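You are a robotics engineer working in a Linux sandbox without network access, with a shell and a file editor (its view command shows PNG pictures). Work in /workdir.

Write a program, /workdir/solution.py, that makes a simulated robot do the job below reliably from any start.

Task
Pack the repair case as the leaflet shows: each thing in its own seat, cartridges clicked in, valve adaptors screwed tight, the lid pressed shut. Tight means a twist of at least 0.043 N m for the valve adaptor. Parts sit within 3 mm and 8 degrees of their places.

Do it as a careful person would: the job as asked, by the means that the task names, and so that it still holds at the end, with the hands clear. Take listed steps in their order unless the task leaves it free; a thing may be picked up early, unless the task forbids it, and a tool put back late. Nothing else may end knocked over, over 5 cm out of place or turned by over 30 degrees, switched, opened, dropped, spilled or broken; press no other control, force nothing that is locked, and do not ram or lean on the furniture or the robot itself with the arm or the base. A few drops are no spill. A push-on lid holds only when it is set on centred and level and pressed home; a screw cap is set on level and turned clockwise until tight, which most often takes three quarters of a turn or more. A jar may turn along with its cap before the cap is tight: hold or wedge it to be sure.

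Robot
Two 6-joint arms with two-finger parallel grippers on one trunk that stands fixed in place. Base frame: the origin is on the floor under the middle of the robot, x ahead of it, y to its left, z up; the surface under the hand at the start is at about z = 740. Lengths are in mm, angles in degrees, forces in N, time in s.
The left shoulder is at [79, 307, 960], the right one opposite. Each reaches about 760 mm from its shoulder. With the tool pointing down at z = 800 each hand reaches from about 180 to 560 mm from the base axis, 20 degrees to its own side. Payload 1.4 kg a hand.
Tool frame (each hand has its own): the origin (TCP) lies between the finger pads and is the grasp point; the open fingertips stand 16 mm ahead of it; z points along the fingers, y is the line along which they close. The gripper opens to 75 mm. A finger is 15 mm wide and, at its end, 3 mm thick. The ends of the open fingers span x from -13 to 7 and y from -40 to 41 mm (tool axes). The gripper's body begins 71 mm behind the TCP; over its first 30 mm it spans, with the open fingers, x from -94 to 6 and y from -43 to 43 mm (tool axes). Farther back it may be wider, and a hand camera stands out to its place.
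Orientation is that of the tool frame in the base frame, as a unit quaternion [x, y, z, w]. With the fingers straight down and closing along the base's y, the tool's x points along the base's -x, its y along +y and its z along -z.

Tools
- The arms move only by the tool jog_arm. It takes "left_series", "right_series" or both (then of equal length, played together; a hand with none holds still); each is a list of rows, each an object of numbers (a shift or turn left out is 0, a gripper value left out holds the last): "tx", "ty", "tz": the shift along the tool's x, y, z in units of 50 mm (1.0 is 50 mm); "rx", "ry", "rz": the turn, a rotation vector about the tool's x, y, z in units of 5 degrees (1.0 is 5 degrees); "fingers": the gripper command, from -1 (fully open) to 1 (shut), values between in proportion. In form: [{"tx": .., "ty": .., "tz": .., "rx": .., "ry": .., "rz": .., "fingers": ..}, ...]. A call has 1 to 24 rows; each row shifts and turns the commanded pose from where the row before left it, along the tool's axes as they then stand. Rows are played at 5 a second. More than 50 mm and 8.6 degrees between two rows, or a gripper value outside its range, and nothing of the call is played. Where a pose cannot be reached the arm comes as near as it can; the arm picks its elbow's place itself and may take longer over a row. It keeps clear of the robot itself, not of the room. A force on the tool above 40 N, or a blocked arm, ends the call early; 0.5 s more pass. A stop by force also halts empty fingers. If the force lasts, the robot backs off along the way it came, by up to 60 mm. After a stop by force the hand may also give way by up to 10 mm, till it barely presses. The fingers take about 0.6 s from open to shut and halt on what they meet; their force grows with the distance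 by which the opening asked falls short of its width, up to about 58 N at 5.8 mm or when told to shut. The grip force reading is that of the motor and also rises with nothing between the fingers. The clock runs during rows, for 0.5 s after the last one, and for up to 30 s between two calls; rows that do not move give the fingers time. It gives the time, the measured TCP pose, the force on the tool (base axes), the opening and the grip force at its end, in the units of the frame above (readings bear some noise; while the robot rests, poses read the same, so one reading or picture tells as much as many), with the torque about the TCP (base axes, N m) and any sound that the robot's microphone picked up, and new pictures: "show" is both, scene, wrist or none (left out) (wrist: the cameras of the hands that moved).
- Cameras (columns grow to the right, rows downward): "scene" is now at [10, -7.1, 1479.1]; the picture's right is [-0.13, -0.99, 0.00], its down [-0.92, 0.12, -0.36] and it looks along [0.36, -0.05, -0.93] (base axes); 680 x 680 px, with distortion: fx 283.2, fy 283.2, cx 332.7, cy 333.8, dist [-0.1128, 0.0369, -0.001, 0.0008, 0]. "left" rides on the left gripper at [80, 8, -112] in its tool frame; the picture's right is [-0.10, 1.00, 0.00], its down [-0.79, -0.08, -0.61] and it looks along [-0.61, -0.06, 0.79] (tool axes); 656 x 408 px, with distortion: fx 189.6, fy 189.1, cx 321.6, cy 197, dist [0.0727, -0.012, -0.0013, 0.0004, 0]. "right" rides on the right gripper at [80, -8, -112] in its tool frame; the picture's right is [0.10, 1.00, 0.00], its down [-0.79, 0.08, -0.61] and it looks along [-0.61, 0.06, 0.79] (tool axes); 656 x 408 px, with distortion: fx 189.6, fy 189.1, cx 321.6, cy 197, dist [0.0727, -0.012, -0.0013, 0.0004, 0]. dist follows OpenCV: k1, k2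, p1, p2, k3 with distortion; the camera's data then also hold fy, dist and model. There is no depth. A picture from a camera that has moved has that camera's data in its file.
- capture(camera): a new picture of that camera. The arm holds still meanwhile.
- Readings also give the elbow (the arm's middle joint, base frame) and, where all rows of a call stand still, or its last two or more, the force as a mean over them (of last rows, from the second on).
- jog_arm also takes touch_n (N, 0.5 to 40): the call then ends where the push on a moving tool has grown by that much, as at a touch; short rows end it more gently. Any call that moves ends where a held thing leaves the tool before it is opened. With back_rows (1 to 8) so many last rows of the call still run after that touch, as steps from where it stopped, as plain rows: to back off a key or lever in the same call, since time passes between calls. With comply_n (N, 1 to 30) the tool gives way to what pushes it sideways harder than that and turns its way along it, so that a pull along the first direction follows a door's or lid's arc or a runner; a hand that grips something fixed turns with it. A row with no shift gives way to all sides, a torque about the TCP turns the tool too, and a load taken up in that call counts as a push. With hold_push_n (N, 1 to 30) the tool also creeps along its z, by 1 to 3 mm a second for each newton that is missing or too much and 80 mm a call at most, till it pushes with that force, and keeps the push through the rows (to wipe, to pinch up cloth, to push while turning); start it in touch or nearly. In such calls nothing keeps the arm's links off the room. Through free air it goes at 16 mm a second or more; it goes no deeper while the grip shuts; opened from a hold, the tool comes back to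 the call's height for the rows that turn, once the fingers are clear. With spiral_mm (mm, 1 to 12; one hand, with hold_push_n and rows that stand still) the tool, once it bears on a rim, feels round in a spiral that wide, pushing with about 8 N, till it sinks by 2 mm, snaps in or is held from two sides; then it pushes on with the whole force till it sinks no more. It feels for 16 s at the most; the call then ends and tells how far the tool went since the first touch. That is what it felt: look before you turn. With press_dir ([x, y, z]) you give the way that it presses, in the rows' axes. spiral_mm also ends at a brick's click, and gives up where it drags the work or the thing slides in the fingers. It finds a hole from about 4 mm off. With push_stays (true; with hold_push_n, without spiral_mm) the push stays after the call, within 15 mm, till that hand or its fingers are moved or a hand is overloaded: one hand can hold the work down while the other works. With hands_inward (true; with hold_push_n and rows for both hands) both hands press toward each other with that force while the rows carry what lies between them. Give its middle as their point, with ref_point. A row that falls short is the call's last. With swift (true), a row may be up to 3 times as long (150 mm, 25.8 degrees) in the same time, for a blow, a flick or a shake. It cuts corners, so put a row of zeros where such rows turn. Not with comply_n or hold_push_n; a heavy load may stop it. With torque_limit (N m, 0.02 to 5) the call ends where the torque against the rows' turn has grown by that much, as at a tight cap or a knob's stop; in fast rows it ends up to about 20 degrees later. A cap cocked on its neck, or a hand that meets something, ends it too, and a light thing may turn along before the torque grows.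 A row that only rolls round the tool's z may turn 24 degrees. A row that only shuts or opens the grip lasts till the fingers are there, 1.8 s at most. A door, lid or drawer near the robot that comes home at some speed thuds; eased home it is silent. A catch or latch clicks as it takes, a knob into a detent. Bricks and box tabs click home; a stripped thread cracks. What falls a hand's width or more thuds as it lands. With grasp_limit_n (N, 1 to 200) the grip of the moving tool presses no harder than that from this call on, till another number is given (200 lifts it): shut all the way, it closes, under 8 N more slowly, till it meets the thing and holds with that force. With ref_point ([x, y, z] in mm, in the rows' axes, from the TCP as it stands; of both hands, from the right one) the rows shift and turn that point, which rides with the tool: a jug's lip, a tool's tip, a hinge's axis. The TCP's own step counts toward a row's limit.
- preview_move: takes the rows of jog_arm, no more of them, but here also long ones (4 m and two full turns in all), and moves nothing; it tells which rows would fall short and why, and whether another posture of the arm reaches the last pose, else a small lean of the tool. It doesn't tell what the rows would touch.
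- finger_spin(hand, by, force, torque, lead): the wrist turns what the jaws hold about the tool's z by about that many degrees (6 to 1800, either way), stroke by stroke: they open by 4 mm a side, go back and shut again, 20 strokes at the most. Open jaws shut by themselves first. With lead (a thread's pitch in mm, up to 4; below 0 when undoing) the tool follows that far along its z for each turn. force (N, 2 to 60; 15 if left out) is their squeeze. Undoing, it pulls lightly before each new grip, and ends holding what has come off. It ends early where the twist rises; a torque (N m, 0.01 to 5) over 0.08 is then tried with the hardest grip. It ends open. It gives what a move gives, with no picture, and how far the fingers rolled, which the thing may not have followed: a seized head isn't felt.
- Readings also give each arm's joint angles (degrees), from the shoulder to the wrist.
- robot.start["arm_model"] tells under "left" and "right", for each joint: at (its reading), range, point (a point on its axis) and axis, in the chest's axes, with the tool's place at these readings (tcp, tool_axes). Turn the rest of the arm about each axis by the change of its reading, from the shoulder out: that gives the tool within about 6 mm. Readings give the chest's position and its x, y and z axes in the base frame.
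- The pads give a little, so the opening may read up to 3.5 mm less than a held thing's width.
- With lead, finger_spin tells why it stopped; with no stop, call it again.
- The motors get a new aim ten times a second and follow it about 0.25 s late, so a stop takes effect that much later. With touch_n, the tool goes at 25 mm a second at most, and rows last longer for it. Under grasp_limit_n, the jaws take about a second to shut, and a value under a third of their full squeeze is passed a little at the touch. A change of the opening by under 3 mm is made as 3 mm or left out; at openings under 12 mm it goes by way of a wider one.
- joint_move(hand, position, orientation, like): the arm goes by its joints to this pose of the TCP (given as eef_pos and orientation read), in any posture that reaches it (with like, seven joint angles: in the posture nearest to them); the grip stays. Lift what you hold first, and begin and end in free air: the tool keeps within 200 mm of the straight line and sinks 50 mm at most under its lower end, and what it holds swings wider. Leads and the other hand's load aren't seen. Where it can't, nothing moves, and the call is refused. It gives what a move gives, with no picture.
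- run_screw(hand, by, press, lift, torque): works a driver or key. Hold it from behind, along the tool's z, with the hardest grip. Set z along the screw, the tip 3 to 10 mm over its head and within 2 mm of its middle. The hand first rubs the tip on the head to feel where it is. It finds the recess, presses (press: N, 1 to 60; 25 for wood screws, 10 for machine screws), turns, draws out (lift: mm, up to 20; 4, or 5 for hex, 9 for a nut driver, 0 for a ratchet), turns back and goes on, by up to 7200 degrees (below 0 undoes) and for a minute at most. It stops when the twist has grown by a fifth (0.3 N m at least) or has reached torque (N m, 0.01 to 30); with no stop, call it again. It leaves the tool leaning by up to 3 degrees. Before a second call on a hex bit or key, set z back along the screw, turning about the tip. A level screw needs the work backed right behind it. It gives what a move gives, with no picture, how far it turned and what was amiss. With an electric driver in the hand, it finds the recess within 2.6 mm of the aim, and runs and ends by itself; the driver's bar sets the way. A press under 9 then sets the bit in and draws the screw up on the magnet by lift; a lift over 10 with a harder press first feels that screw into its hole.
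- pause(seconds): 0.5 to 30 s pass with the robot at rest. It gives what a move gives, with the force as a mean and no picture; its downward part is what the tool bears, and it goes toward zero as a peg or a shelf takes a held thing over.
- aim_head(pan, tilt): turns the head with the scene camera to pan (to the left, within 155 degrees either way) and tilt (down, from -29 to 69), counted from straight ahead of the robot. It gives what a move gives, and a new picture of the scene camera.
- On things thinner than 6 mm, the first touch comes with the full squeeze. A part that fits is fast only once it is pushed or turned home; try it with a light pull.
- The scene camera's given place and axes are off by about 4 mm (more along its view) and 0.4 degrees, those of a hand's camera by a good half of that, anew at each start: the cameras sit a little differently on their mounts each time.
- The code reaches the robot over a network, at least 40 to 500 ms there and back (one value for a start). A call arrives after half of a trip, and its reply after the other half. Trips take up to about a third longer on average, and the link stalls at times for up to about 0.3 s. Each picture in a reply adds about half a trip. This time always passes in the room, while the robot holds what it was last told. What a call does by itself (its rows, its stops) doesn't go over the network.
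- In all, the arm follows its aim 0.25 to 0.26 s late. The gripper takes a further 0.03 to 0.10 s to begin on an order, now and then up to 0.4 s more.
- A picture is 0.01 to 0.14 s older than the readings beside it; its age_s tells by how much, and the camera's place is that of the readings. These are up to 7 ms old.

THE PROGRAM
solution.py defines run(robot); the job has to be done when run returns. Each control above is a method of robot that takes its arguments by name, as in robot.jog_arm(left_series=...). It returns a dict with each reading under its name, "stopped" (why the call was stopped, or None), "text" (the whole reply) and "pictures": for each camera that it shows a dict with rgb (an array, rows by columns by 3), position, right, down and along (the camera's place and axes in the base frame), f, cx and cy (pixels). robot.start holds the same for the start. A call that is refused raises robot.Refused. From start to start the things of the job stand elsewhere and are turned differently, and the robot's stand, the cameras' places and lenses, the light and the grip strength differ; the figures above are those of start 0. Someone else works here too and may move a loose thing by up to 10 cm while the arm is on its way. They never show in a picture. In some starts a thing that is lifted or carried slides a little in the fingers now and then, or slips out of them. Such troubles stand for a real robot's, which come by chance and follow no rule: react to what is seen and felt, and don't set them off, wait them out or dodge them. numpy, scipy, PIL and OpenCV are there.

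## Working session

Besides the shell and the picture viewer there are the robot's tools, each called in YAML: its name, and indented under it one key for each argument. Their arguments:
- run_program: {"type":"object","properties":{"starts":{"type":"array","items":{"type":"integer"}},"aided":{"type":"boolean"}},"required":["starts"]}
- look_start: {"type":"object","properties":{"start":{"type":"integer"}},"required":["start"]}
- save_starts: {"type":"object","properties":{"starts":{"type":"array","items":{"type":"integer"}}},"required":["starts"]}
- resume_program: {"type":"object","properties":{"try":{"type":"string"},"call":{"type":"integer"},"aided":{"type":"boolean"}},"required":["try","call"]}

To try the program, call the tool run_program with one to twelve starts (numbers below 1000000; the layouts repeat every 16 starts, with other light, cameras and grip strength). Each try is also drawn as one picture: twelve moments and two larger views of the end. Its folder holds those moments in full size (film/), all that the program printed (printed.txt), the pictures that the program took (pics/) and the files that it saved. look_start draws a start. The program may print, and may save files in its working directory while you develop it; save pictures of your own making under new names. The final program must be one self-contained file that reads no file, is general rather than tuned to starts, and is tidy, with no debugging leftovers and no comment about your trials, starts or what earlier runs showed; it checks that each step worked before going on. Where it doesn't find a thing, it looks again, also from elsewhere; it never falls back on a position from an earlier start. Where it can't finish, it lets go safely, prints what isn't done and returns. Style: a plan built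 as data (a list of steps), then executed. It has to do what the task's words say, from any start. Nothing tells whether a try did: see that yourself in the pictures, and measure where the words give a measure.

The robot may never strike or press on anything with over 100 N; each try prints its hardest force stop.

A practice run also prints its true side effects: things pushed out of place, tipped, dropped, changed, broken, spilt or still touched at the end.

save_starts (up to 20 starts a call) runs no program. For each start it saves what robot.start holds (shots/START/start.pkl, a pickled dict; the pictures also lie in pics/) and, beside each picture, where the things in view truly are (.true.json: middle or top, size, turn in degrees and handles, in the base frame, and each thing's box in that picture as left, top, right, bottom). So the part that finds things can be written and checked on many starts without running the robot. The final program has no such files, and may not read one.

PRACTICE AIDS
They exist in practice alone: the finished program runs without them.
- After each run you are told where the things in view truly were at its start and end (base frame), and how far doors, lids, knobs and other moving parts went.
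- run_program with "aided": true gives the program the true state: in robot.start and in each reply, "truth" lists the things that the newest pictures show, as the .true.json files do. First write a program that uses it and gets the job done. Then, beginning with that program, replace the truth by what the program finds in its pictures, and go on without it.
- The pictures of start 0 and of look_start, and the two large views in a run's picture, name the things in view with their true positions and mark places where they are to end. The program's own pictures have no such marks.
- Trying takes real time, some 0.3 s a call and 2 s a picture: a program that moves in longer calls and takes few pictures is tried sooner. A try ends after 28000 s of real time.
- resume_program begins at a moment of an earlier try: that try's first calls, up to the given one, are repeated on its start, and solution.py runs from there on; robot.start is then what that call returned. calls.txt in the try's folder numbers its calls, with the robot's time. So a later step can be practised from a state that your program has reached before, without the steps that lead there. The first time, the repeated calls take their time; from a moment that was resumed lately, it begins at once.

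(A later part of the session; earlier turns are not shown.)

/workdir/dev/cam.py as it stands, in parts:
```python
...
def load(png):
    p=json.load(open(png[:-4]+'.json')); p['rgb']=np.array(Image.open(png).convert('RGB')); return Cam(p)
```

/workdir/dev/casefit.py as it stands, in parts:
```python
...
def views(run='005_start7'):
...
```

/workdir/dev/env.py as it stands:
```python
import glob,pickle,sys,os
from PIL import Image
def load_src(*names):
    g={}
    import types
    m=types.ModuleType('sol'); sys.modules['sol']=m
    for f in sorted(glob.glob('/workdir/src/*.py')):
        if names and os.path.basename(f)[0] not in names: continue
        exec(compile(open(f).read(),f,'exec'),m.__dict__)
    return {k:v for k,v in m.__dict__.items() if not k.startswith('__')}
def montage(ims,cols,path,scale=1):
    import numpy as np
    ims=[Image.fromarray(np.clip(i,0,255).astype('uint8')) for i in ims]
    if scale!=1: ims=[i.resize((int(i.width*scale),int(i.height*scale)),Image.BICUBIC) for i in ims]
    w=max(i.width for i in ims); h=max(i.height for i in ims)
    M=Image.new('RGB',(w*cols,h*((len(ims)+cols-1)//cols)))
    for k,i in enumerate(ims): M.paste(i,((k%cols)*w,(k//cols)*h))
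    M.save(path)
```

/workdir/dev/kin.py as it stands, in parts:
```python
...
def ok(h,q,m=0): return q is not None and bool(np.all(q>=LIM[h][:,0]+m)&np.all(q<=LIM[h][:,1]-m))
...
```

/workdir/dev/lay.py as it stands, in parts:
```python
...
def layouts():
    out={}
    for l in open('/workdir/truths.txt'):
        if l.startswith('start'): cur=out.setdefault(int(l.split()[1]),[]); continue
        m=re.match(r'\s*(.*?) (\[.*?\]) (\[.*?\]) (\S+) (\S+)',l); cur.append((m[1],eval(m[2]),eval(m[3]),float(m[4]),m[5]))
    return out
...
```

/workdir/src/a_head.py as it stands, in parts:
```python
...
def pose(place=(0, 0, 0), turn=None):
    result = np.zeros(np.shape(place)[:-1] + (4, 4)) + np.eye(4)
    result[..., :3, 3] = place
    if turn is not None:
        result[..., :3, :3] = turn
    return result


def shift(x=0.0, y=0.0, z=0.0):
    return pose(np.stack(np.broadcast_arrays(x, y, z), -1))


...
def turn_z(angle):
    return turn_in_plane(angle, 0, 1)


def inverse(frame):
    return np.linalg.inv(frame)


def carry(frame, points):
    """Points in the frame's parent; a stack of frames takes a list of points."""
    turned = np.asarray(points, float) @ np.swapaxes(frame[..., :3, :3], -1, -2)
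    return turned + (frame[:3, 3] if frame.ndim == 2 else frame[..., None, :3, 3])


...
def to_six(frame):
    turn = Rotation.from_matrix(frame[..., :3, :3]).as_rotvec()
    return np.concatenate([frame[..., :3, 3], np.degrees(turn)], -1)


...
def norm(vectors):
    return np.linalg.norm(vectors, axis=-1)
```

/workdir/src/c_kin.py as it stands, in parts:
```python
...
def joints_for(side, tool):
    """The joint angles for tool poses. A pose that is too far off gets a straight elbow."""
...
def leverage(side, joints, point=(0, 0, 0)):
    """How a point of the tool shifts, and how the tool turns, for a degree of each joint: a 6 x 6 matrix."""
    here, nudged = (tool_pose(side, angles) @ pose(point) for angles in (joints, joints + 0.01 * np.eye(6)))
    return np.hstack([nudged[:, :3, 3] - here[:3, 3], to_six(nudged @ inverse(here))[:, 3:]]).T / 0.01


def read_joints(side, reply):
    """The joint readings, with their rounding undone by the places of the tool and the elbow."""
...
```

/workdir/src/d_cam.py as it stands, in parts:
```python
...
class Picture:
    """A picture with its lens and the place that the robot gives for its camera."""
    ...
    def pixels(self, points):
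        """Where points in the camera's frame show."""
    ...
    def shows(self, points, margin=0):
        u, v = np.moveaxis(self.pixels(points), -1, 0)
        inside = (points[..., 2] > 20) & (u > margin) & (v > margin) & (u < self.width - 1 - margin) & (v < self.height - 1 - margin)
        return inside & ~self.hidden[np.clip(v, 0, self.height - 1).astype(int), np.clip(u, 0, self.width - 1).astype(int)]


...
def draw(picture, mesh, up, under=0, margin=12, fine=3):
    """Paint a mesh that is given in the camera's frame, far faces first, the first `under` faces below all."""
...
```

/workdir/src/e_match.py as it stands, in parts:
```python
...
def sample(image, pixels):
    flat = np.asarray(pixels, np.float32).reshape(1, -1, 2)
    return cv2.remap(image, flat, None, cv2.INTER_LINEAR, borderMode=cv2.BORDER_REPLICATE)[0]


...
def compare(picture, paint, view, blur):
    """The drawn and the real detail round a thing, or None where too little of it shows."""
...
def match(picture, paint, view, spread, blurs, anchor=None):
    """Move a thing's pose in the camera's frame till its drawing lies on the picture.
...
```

```bash
cd /workdir; cat > src/b_mesh.py <<'EOF'
# ---------------------------------------------------------------- shapes

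class Mesh:
    """Small four-cornered faces, each with its outward normal and its colour."""

    def __init__(self, quads, normals, colours):
        self.quads = np.asarray(quads, float).reshape(-1, 4, 3)
        self.normals = np.asarray(normals, float).reshape(-1, 3)
        self.colours = np.broadcast_to(np.asarray(colours, float), self.normals.shape)

    def moved(self, frame):
        return Mesh(carry(frame, self.quads), self.normals @ frame[:3, :3].T, self.colours)

    def only(self, kept):
        return Mesh(self.quads[kept], self.normals[kept], self.colours[kept])

    def corners(self):
        return self.quads.reshape(-1, 3)


def joined(meshes):
    return Mesh(*(np.concatenate([getattr(mesh, name) for mesh in meshes])
                  for name in ("quads", "normals", "colours")))


def sheet(corners, behind, colour, step):
    """A four-cornered face that looks away from a point behind it, cut into small ones."""
    a, b, c, d = np.asarray(corners, float)
    u = np.linspace(0, 1, 2 + int(max(norm(b - a), norm(c - d)) / step))[:, None, None]
    v = np.linspace(0, 1, 2 + int(max(norm(d - a), norm(c - b)) / step))[None, :, None]
    net = (a + (b - a) * u) * (1 - v) + (d + (c - d) * u) * v
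    quads = np.stack([net[:-1, :-1], net[1:, :-1], net[1:, 1:], net[:-1, 1:]], 2).reshape(-1, 4, 3)
    normal = np.cross(c - a, d - b)
    normal *= np.sign(normal @ (a - behind)) / norm(normal)
    return Mesh(quads, np.tile(normal, (len(quads), 1)), colour)


def loft(sections, colour, step=6.0):
    """A body through rectangles, each given as (z, least x, most x, least y, most y)."""
    rings = np.array([[(x0, y0, z), (x1, y0, z), (x1, y1, z), (x0, y1, z)] for z, x0, x1, y0, y1 in sections], float)
    faces = [sheet(rings[0], rings[1].mean(0), colour, step), sheet(rings[-1], rings[-2].mean(0), colour, step)]
    for (low, high), i in itertools.product(zip(rings, rings[1:]), range(4)):
        faces.append(sheet([low[i - 1], low[i], high[i], high[i - 1]], (low + high).mean(0) / 2, colour, step))
    return joined(faces)


def box(xs, ys, zs, colour, step=6.0):
    return loft([(z, *xs, *ys) for z in zs], colour, step)


def lathe(outline, sides=20, step=5.0):
    """A body turned about z. The outline runs outward, up and inward as (radius, height, colour)."""
    angles = np.linspace(0, 2 * np.pi, sides + 1)
    spokes = np.stack([np.cos(angles), np.sin(angles), 0 * angles], 1)
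    middles = (spokes[1:] + spokes[:-1]) / 2
    rings = []
    for (r0, z0, _), (r1, z1, colour) in zip(outline, outline[1:]):
        length = math.hypot(r1 - r0, z1 - z0)
        normals = (middles * (z1 - z0) + [0, 0, r0 - r1]) / length
        cuts = np.linspace((r0, z0), (r1, z1), 1 + math.ceil(length / step))
        for (ra, za), (rb, zb) in zip(cuts, cuts[1:]):
            a, b = spokes * ra + [0, 0, za], spokes * rb + [0, 0, zb]
            rings.append(Mesh(np.stack([a[:-1], a[1:], b[1:], b[:-1]], 1), normals, colour))
    return joined(rings)


def tube(inner, outer, zs, colour):
    low, high = zs
    outline = [(outer, low), (outer, high), (inner, high)] + [(inner, low)] * (inner > 0)
    return lathe([(r, z, colour) for r, z in outline], sides=max(14, int(outer * 1.6)))


def fence(half_x, half_y, thick, zs, colour):
    """Four walls round a rectangle."""
    x, y = half_x + thick, half_y + thick
    return joined([box((-x, x), (half_y, y), zs, colour), box((-x, x), (-y, -half_y), zs, colour),
                   box((half_x, x), (-half_y, half_y), zs, colour), box((-x, -half_x), (-half_y, half_y), zs, colour)])


EOF
cd dev; cat > fing.py <<'EOF'
from env import *
globals().update(load_src('a','b','c','d','e'))
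np.set_printoptions(precision=2,suppress=True,linewidth=190)
def mount(h):
    s=SIGNS[h]; M=np.array([[.098*s,-.787,-.609],[.995,.077*s,.060*s],[0,-.612,.791]]); u,_,v=np.linalg.svd(M)
    return pose((79.6,-7.7*s,-112.3),u@v)
ZS=[15,12,-5,-25,-45,-58]
P0=np.array([15, -7,-11,-22,-36,-49,-58, 2,5,7,8.5,10,11, 1.5,3,7,11,19,24.])
def finger(p): return loft([(z,p[1+i],p[7+i],0,p[13+i]) for i,z in enumerate([p[0]]+ZS[1:])],(45,45,45),8)
def both(f,w): return joined([f.moved(shift(y=w/2)),f.moved(np.diag([1,-1,1,1.])@shift(y=w/2))])
def paint_of(mesh):
    def paint(P,view,margin):
        d=draw(P,mesh.moved(view),-view[:3,2],margin=margin)
        if d is None: return None
        real=P.rgb[d.window]; out=(cv2.dilate(d.cover,np.ones((5,5),'u1'))==0)&~P.hidden[d.window]; w=out.astype('f4')+1e-4
        back=cv2.GaussianBlur(real*w[...,None],(0,0),4)/cv2.GaussianBlur(w,(0,0),4)[...,None]
        own=np.median(real[(d.cover>.99)&~P.hidden[d.window]],0)
        d.colour=(d.cover[...,None]*own+(1-d.cover[...,None])*back).astype('f4'); return d
    return paint
V=[]
for s in range(16):
    r=pickle.load(open(f'../shots/{s}/start.pkl','rb'))
    for h in SIGNS: V.append((h,Picture(r['pictures'][h]),r[h+'_width'],(s,h)))
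for t,r,c in pickle.load(open('../runs/006_start7/log.pkl','rb')):
    if t=='fing':
        h=list(r['pictures'])[0]
        if r[h+'_width']>10: V.append((h,Picture(r['pictures'][h]),r[h+'_width'],(7,h)))
for h,P,w,k in V: P.hidden[238:]=True
if __name__=='__main__':
    p=P0.copy(); views=[inverse(mount(h)) for h,*_ in V]
    for it in range(5):
        f=finger(p); S=[]
        for i,(h,P,w,k) in enumerate(V):
            m=match(P,paint_of(both(f,w)),views[i],[3,3,3,.01,.01,.01],(3,2,1.2,.8) if it==0 else (1.2,.8),inverse(mount(h))); views[i]=m.view; S.append(m.score)
        O=np.array([to_six(inverse(v)@inverse(mount(h)))[:3] for v,(h,*_) in zip(views,V)]); S=np.array(S); good=S>np.percentile(S,30)
        print(it,'score',np.median(S),'mean',O[:32][good[:32]].mean(0),'sd',O[:32][good[:32]].std(0))
        # joint Gauss-Newton on shape + per-view shift
        H=np.eye(len(p))/1.5**2; g=(P0-p)/1.5**2; mean=O[:32][good[:32]].mean(0)
        for i in np.flatnonzero(good):
            h,P,w,k=V[i]; d,want,real,us=compare(P,paint_of(both(f,w)),views[i],.8); cols=[]
            def full(x,d): Z=np.zeros((408,656,3),'f4'); Z[d.window]=x; return Z[...,0]
            W=full(want,d); R=full(real,d); U=full(us[...,None]*1.,d)>0
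            for j in range(len(p)+3):
                q=p.copy(); v=views[i]
                if j<len(p): q[j]+=.5
                else: v=v@pose(np.eye(3)[j-len(p)]*.5)
                d2,w2,_,_=compare(P,paint_of(both(finger(q) if j<len(p) else f,w)),v,.8); cols.append((full(w2,d2)-W)[U]/.5)
            J=np.array(cols).T; e=R[U]*np.sqrt((W[U]**2).sum()/(R[U]**2).sum())-W[U]; wt=1/(1+(e/.1)**2)/.15**2/20
            A=(J.T*wt)@J; b=(J.T*wt)@e; n=len(p); C=np.linalg.inv(A[n:,n:]+np.eye(3)/9)
            H+=A[:n,:n]-A[:n,n:]@C@A[n:,:n]; g+=b[:n]-A[:n,n:]@C@b[n:]
        p+=np.linalg.solve(H,g); print(p)
    print(np.c_[O,S].round(1)[32:]); print(np.c_[O,S].round(1)[:32].T)
    ims=[]
    for i in(3,8,12,33,38,40):
        h,P,w,k=V[i]; d=paint_of(both(finger(p),w))(P,views[i],10); s=P.rgb.copy(); s[d.window]=d.colour; ims+=[255*(x[160:250,200:460]/255)**.6 for x in(P.rgb,s)]
    montage(ims,2,'../v/a.png',2.5); pickle.dump(p,open('finger.pkl','wb'))
EOF
time python3 fing.py
```

```text
0 score 0.8095666170120239 mean [0.48 0.63 4.02] sd [1.61 1.17 2.08]
[ 15.72  -6.53 -10.83 -22.24 -35.64 -49.   -58.     1.97   5.29   6.77   8.4    9.46  11.01   1.5    3.45   6.44  11.23  19.08  23.55]
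1 score 0.8488171696662903 mean [0.32 0.65 3.86] sd [1.62 1.18 1.95]
[ 16.18  -6.17 -10.62 -22.39 -35.36 -49.   -58.     2.12   5.59   6.55   8.31   9.17  10.88   1.5    3.62   6.14  11.29  19.07  23.21]
2 score 0.871947169303894 mean [0.11 0.48 3.79] sd [1.63 1.46 1.92]
[ 16.49  -6.05 -10.48 -22.51 -35.29 -49.   -58.     2.39   5.91   6.41   8.25   8.78  10.74   1.5    3.49   5.99  11.26  19.3   22.85]
3 score 0.8765422999858856 mean [0.06 0.67 3.74] sd [1.62 1.19 1.97]
[ 16.63  -5.99 -10.39 -22.57 -35.24 -49.   -58.     2.78   6.2    6.28   8.09   8.55  10.33   1.5    3.27   5.95  11.31  19.39  22.76]
4 score 0.8815869688987732 mean [-0.11  0.49  3.64] sd [1.63 1.45 1.95]
[ 16.73  -5.92 -10.3  -22.61 -35.15 -49.   -58.     3.1    6.51   6.02   7.98   8.34  10.21   1.5    2.98   6.07  11.3   19.48  22.48]
[[-2.1 -3.7  4.3  0.8]
 [-2.4 -3.8  4.4  0.8]
 [-3.1 -3.9  4.9  0.9]
 [-3.7 -3.9  5.7  0.8]
 [-4.  -4.   5.4  0.9]
 [ 2.3 -0.6  0.8  0.9]
 [ 2.1 -0.5  0.8  0.9]
 [ 0.7 -0.4  3.2  0.9]
 [ 1.  -0.4  1.7  0.9]
 [-0.7 -0.1  4.1  0.9]]
[[-1.8 -3.4 -0.9  2.8  2.6 -2.2 -4.5 -0.3 -1.7 -2.8  0.3 -0.6  1.3 -1.3 -1.9  2.1 -2.2  0.2  1.5 -0.3 -0.2  0.5 -1.1  1.2  1.3 -1.5 -1.9  1.7 -0.2 -1.9  0.7  1.6]
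 [ 0.4  0.9 -1.8  1.5  1.3  1.   1.3  1.1  2.   0.1  0.8  0.7  0.1  0.6 -3.8 -0.6  0.5  1.6 -0.7 -1.8  1.3  0.8  0.4  1.7 -1.4  1.5  0.   1.7 -2.6  1.   1.9  1.6]
 [ 1.6  8.3  7.5  4.4  5.2  5.5  5.3  4.1  4.8  3.3  0.7  2.2  3.9  1.6  3.6  0.7  4.2  6.3  2.8  3.   3.7  2.7  7.8  0.9  5.1  1.5  4.9  2.   3.4  4.6  3.4  0.4]
 [ 0.8  0.9  0.9  0.9  0.9  0.8  0.8  0.9  0.9  0.9  0.9  0.9  0.9  0.9  0.9  0.8  0.9  0.9  0.9  0.9  0.9  0.9  0.8  0.9  0.9  0.9  0.9  0.9  0.9  0.9  0.9  0.9]]
real	1m17.347s
user	1m30.513s
sys	0m0.332s
```

View /workdir/v/a.png

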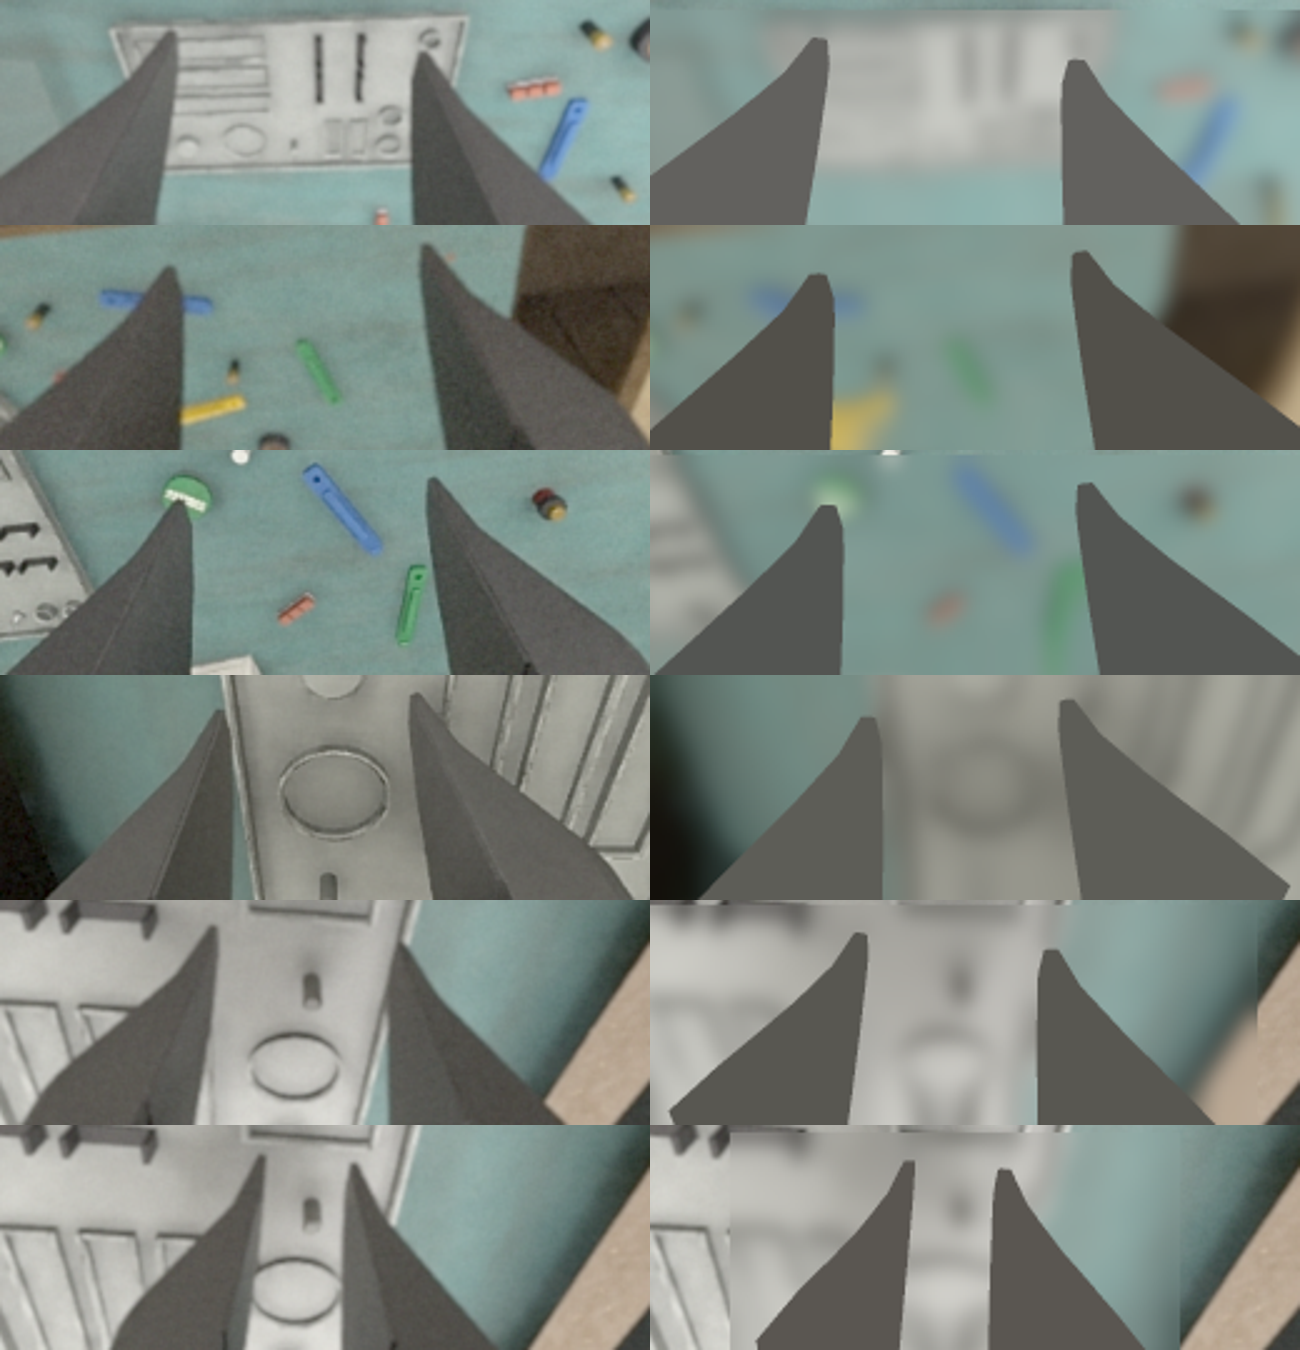

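```bash
cd /workdir/dev; cat > fing2.py <<'EOF'
from fing import *
import fing
ZS=[16,13.5,5,-8,-25,-45,-58]; N=7
P0=np.array([16,0, -5,-8,-14,-23,-35,-48,-57, 2,5,6,7,8.5,9.5,10.5, .8,2.5,4,6.5,11.3,19.4,23.])
def finger(p): return loft([(z,p[2+i],p[2+N+i],p[1],p[1]+max(.2,p[2+2*N+i])) for i,z in enumerate([p[0],p[0]-2.5]+ZS[2:])],(45,45,45),8)
keys=sorted({k for *_,k in V}); n=len(P0); p=P0.copy(); O={k:np.zeros(3) for k in keys}
def view(h,o): return inverse(pose(o)@mount(h))
def full(x,d): Z=np.zeros((408,656),'f4'); Z[d.window]=x[...,0]; return Z
f=finger(p); S=[]
for h,P,w,k in V:
    m=match(P,paint_of(both(f,w)),view(h,O[k]),[3,3,3,.01,.01,.01],(3,2,1.2,.8),inverse(mount(h))); O[k]=to_six(inverse(m.view)@inverse(mount(h)))[:3]; S.append(m.score)
good=np.flatnonzero(np.array(S)>np.percentile(S,20))
for it in range(7):
    f=finger(p); fs=[finger(p+.4*u) for u in np.eye(n)]; m=n+3*len(keys); H=np.zeros((m,m)); g=np.zeros(m); sc=[]
    sd=np.r_[2,.5,[2.5]*(n-2),[1.7]*(m-n)]; H+=np.diag(1/sd**2); g+=-np.r_[p-P0,np.concatenate([O[k] for k in keys])]/sd**2
    for i in good:
        h,P,w,k=V[i]; d,want,real,us=compare(P,paint_of(both(f,w)),view(h,O[k]),.8); W=full(want,d); R=full(real,d); U=full(us[...,None]*1.,d)>0; cols=[]
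        for j in range(n+3):
            d2,w2,_,_=compare(P,paint_of(both(fs[j] if j<n else f,w)),view(h,O[k]+(np.eye(3)[j-n]*.4 if j>=n else 0)),.8); cols.append((full(w2,d2)-W)[U]/.4)
        J=np.array(cols).T; e=R[U]*np.sqrt((W[U]**2).sum()/(R[U]**2).sum())-W[U]; wt=1/(1+(e/.15)**2)/.15**2/20; sc.append(np.corrcoef(R[U],W[U])[0,1])
        ix=np.r_[:n,n+3*keys.index(k)+np.arange(3)]; H[np.ix_(ix,ix)]+=(J.T*wt)@J; g[ix]+=(J.T*wt)@e
    s=np.linalg.solve(H,g)*1.3; p+=s[:n]
    for j,k in enumerate(keys): O[k]=O[k]+s[n+3*j:n+3*j+3]
    A=np.array([O[V[i][3]] for i in good if i<32]); print(it,round(np.median(sc),3),A.mean(0),A.std(0),p.round(1))
for h,P,w,k in V[32:]:
    m=match(P,paint_of(both(finger(p),w)),view(h,O[k]),[3,3,3,.01,.01,.01],(1.2,.8,.8),inverse(mount(h))); print(h,w,to_six(inverse(m.view)@inverse(mount(h)))[:3],round(m.score,2))
ims=[]
for i in(3,12,33,40):
    h,P,w,k=V[i]; d=paint_of(both(finger(p),w))(P,view(h,O[k]),10); s=P.rgb.copy(); s[d.window]=d.colour; ims+=[255*(x[160:250,200:460]/255)**.6 for x in(P.rgb,s)]
montage(ims,2,'../v/a.png',2.5); pickle.dump(p,open('finger.pkl','wb'))
EOF
time python3 fing2.py
```

```text
0 0.833 [0.99 0.43 2.46] [1.69 1.44 1.79] [ 15.7   0.1  -4.3  -6.9 -13.7 -22.5 -34.1 -48.  -57.    2.2   6.    6.3   7.1   8.7   9.3  10.7   0.8   2.7   4.7   6.5  11.4  19.4  22.7]
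1 0.857 [1.33 0.45 1.94] [1.6  1.43 1.63] [ 15.6   0.1  -3.8  -6.4 -13.5 -22.2 -33.4 -48.  -57.    2.7   7.    6.7   7.3   8.6   9.   10.6   0.8   2.6   4.9   6.5  11.7  19.7  22.4]
2 0.885 [1.56 0.46 1.56] [1.58 1.43 1.6 ] [ 15.7   0.2  -3.6  -5.9 -13.3 -22.  -33.  -48.  -57.    2.9   7.9   6.9   7.2   8.5   8.7  10.4   0.8   2.2   4.9   6.6  11.9  20.1  22.5]
3 0.903 [1.75 0.47 1.35] [1.58 1.42 1.6 ] [ 15.9   0.2  -3.4  -5.5 -13.1 -21.9 -32.9 -48.  -57.    3.3   8.6   7.1   7.3   8.4   8.3   9.9   0.8   1.8   4.8   6.7  12.1  20.6  23. ]
4 0.906 [1.89 0.47 1.22] [1.58 1.42 1.6 ] [ 16.    0.3  -3.2  -5.3 -13.  -21.8 -32.9 -48.  -57.    3.8   8.7   7.2   7.2   8.3   8.    9.7   0.8   1.8   4.7   6.8  12.3  21.   23.1]
5 0.912 [1.98 0.47 1.17] [1.58 1.41 1.6 ] [ 16.1   0.3  -3.2  -5.2 -13.1 -21.8 -32.8 -48.  -57.    3.9   8.8   7.5   7.1   8.2   7.9   9.5   0.8   1.7   4.5   6.9  12.4  21.2  23.3]
6 0.911 [2.09 0.47 1.11] [1.58 1.41 1.6 ] [ 16.1   0.3  -3.2  -5.1 -13.1 -21.8 -32.7 -48.  -57.    4.1   8.9   7.6   7.1   8.2   7.9   9.1   0.8   1.7   4.5   6.9  12.5  21.3  23.7]
left 75.1 [ 0.09 -3.59  1.43] 0.89
left 56.0 [ 0.05 -3.74  1.55] 0.85
left 38.0 [-0.13 -3.83  1.9 ] 0.92
left 26.1 [ 0.05 -3.83  1.55] 0.89
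left 15.1 [ 0.07 -3.85  1.44] 0.89
right 75.1 [ 4.63 -0.71 -1.87] 0.94
right 56.0 [ 4.51 -0.72 -1.62] 0.94
right 38.0 [ 4.11 -0.67 -0.63] 0.95
right 26.1 [ 4.16 -0.67 -0.81] 0.92
right 15.1 [ 3.26 -0.57  0.89] 0.91
real	1m46.502s
user	2m8.529s
sys	0m0.336s
```

```bash
cd /workdir
cd dev; ls ../runs/002_start5 ../runs/003_start5; cat > an9.py <<'EOF'
from env import *
globals().update(load_src('a','c'))
np.set_printoptions(precision=2,suppress=True,linewidth=190)
for run in('002_start5','003_start5','006_start7'):
  try: L=pickle.load(open(f'../runs/{run}/log.pkl','rb'))
  except Exception as e: print(e); continue
  for t,r,c in L:
    for h in SIGNS:
        F=np.array(r[h+'_ft_force'])
        if abs(F[2])>9:
            q=read_joints(h,r); e=joints_for(h,pose(*c[h]))-q; J=leverage(h,q); J[:3]*=57.3/1000
            if np.abs(e).max()<15: print(run,t,h,'e',e,'F',F,'M',r[h+'_moment'],'tau',J.T@np.r_[F,r[h+'_moment']],r['stopped'])
EOF
python3 an9.py | head -30
```

```text
../runs/002_start5:
pics

../runs/003_start5:
calls.txt
film
film.png
log.pkl
pics
printed.txt
solution.py
[Errno 2] No such file or directory: '../runs/002_start5/log.pkl'
```

```bash
cd /workdir/dev; cat > col.py <<'EOF'
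from env import *
globals().update(load_src('a','b','c','d','e'))
from lay import layouts
np.set_printoptions(precision=2,suppress=True,linewidth=190)
for s,T in layouts().items():
    r=pickle.load(open(f'../shots/{s}/start.pkl','rb')); c=[t for t in T if t[0]=='repair case'][0]; C=shift(*c[1][:2],744.5)@turn_z(c[3]); row=[]
    for cam in('scene','left','right'):
        P=Picture(r['pictures'][cam]); g=np.mgrid[-135:135:5,-80:80:5].reshape(2,-1).T; pts=carry(inverse(P.given)@C,np.c_[g,0*g[:,0]]); ok=P.shows(pts)
        t=P.rgb; teal=(t[...,1]>1.2*t[...,0])&(t[...,2]>1.1*t[...,0])&(t[...,1]>45)&(t[...,2]<1.3*t[...,1]); b=np.median(t[teal],0) if teal.sum()>500 else np.zeros(3)
        v=sample(P.rgb,P.pixels(pts[ok])) if ok.sum()>300 else np.zeros((1,3)); v=v[(v[:,1]>b[1]*1.05)&(v[:,1]<b[1]*1.9)]
        row.append(f'{cam[0]} bench {b.astype(int)} case/bench {np.median(v,0)/b if len(v)>200 else ""}')
    print(s,' | '.join(row))
EOF
python3 col.py 2>&1 | grep -v Warn
```

```text
0 s bench [ 79 103  96] case/bench [1.58 1.18 1.18] | l bench [100 133 124] case/bench [1.51 1.15 1.14] | r bench [ 88 113 103] case/bench [1.63 1.23 1.23]
1 s bench [ 73 102 100] case/bench [1.67 1.23 1.22] | l bench [ 88 119 111] case/bench [1.57 1.16 1.16] | r bench [ 90 121 115] case/bench [1.72 1.3  1.3 ]
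2 s bench [69 95 94] case/bench [1.57 1.19 1.19] | l bench [ 82 114 112] case/bench [1.48 1.11 1.11] | r bench [68 96 96] case/bench [1.64 1.23 1.21]
3 s bench [ 84 110 101] case/bench [1.55 1.18 1.18] | l bench [ 89 122 112] case/bench [1.5  1.14 1.13] | r bench [101 129 116] case/bench [1.52 1.17 1.15]
4 s bench [69 98 90] case/bench [1.71 1.26 1.26] | l bench [72 97 88] case/bench [1.61 1.2  1.2 ] | r bench [62 87 81] case/bench [1.81 1.35 1.34]
5 s bench [72 97 94] case/bench [1.76 1.33 1.32] | l bench [ 73 101  99] case/bench [1.67 1.24 1.23] | r bench [68 92 90] case/bench [1.87 1.43 1.42]
6 s bench [ 83 107  94] case/bench [1.83 1.34 1.34] | l bench [ 83 113 104] case/bench [1.61 1.2  1.21] | r bench [ 78 104  95] case/bench [1.87 1.42 1.41]
7 s bench [ 79 105  99] case/bench [1.72 1.3  1.28] | l bench [ 84 113 103] case/bench [1.57 1.18 1.16] | r bench [71 94 89] case/bench [1.82 1.38 1.37]
8 s bench [113 162 168] case/bench [1.62 1.22 1.2 ] | l bench [ 84 119 120] case/bench [1.56 1.16 1.15] | r bench [ 78 112 115] case/bench [1.72 1.29 1.26]
9 s bench [69 97 94] case/bench [1.52 1.13 1.12] | l bench [ 79 112 107] case/bench [1.48 1.11 1.09] | r bench [ 77 104 100] case/bench [1.58 1.21 1.18]
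10 s bench [68 95 92] case/bench [1.84 1.41 1.39] | l bench [ 76 105 101] case/bench [1.71 1.29 1.29] | r bench [70 93 89] case/bench [1.99 1.5  1.49]
11 s bench [ 78 103  97] case/bench [1.58 1.18 1.18] | l bench [72 99 93] case/bench [1.56 1.16 1.15] | r bench [ 78 105 103] case/bench [1.75 1.32 1.31]
12 s bench [71 96 92] case/bench [1.75 1.33 1.32] | l bench [ 76 105 101] case/bench [1.61 1.22 1.21] | r bench [ 80 107 101] case/bench [1.84 1.4  1.4 ]
13 s bench [ 87 121 116] case/bench [1.62 1.21 1.21] | l bench [ 87 126 124] case/bench [1.55 1.15 1.14] | r bench [ 79 109 107] case/bench [1.72 1.3  1.3 ]
14 s bench [ 81 117 120] case/bench [1.64 1.23 1.23] | l bench [ 82 117 119] case/bench [1.72 1.27 1.25] | r bench [64 90 91] case/bench [1.68 1.27 1.25]
15 s bench [ 77 104 100] case/bench [1.66 1.25 1.24] | l bench [ 77 106 103] case/bench [1.52 1.14 1.13] | r bench [67 94 90] case/bench [1.72 1.29 1.29]
```

```bash
cd /workdir/dev; cat > v3.py <<'EOF'
from env import *
globals().update(load_src('a','b','c','d','e'))
L=pickle.load(open('../runs/006_start7/log.pkl','rb')); ims=[]
for i in(4,5,9,13,16,17,21,22,25,26,30,31,36,38,43,44,48,50,68,70,77,80,81,85):
    t,r,c=L[i]; P=Picture(list(r['pictures'].values())[0]); p=np.array(eval(t.split(':')[2]),float); u,v=P.pixels(carry(inverse(P.given),p)).astype(int)
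    k=60 if any(n in t for n in('lever','cart','handle')) else 40
    im=cv2.getRectSubPix(P.rgb,(2*k,2*k),(float(u),float(v))); ims.append(cv2.resize(255*(im/255).clip(0,1)**.75,(280,280),interpolation=cv2.INTER_CUBIC))
montage(ims,6,'../v/a.png')
EOF
python3 v3.py
```

```text
(no output)
```

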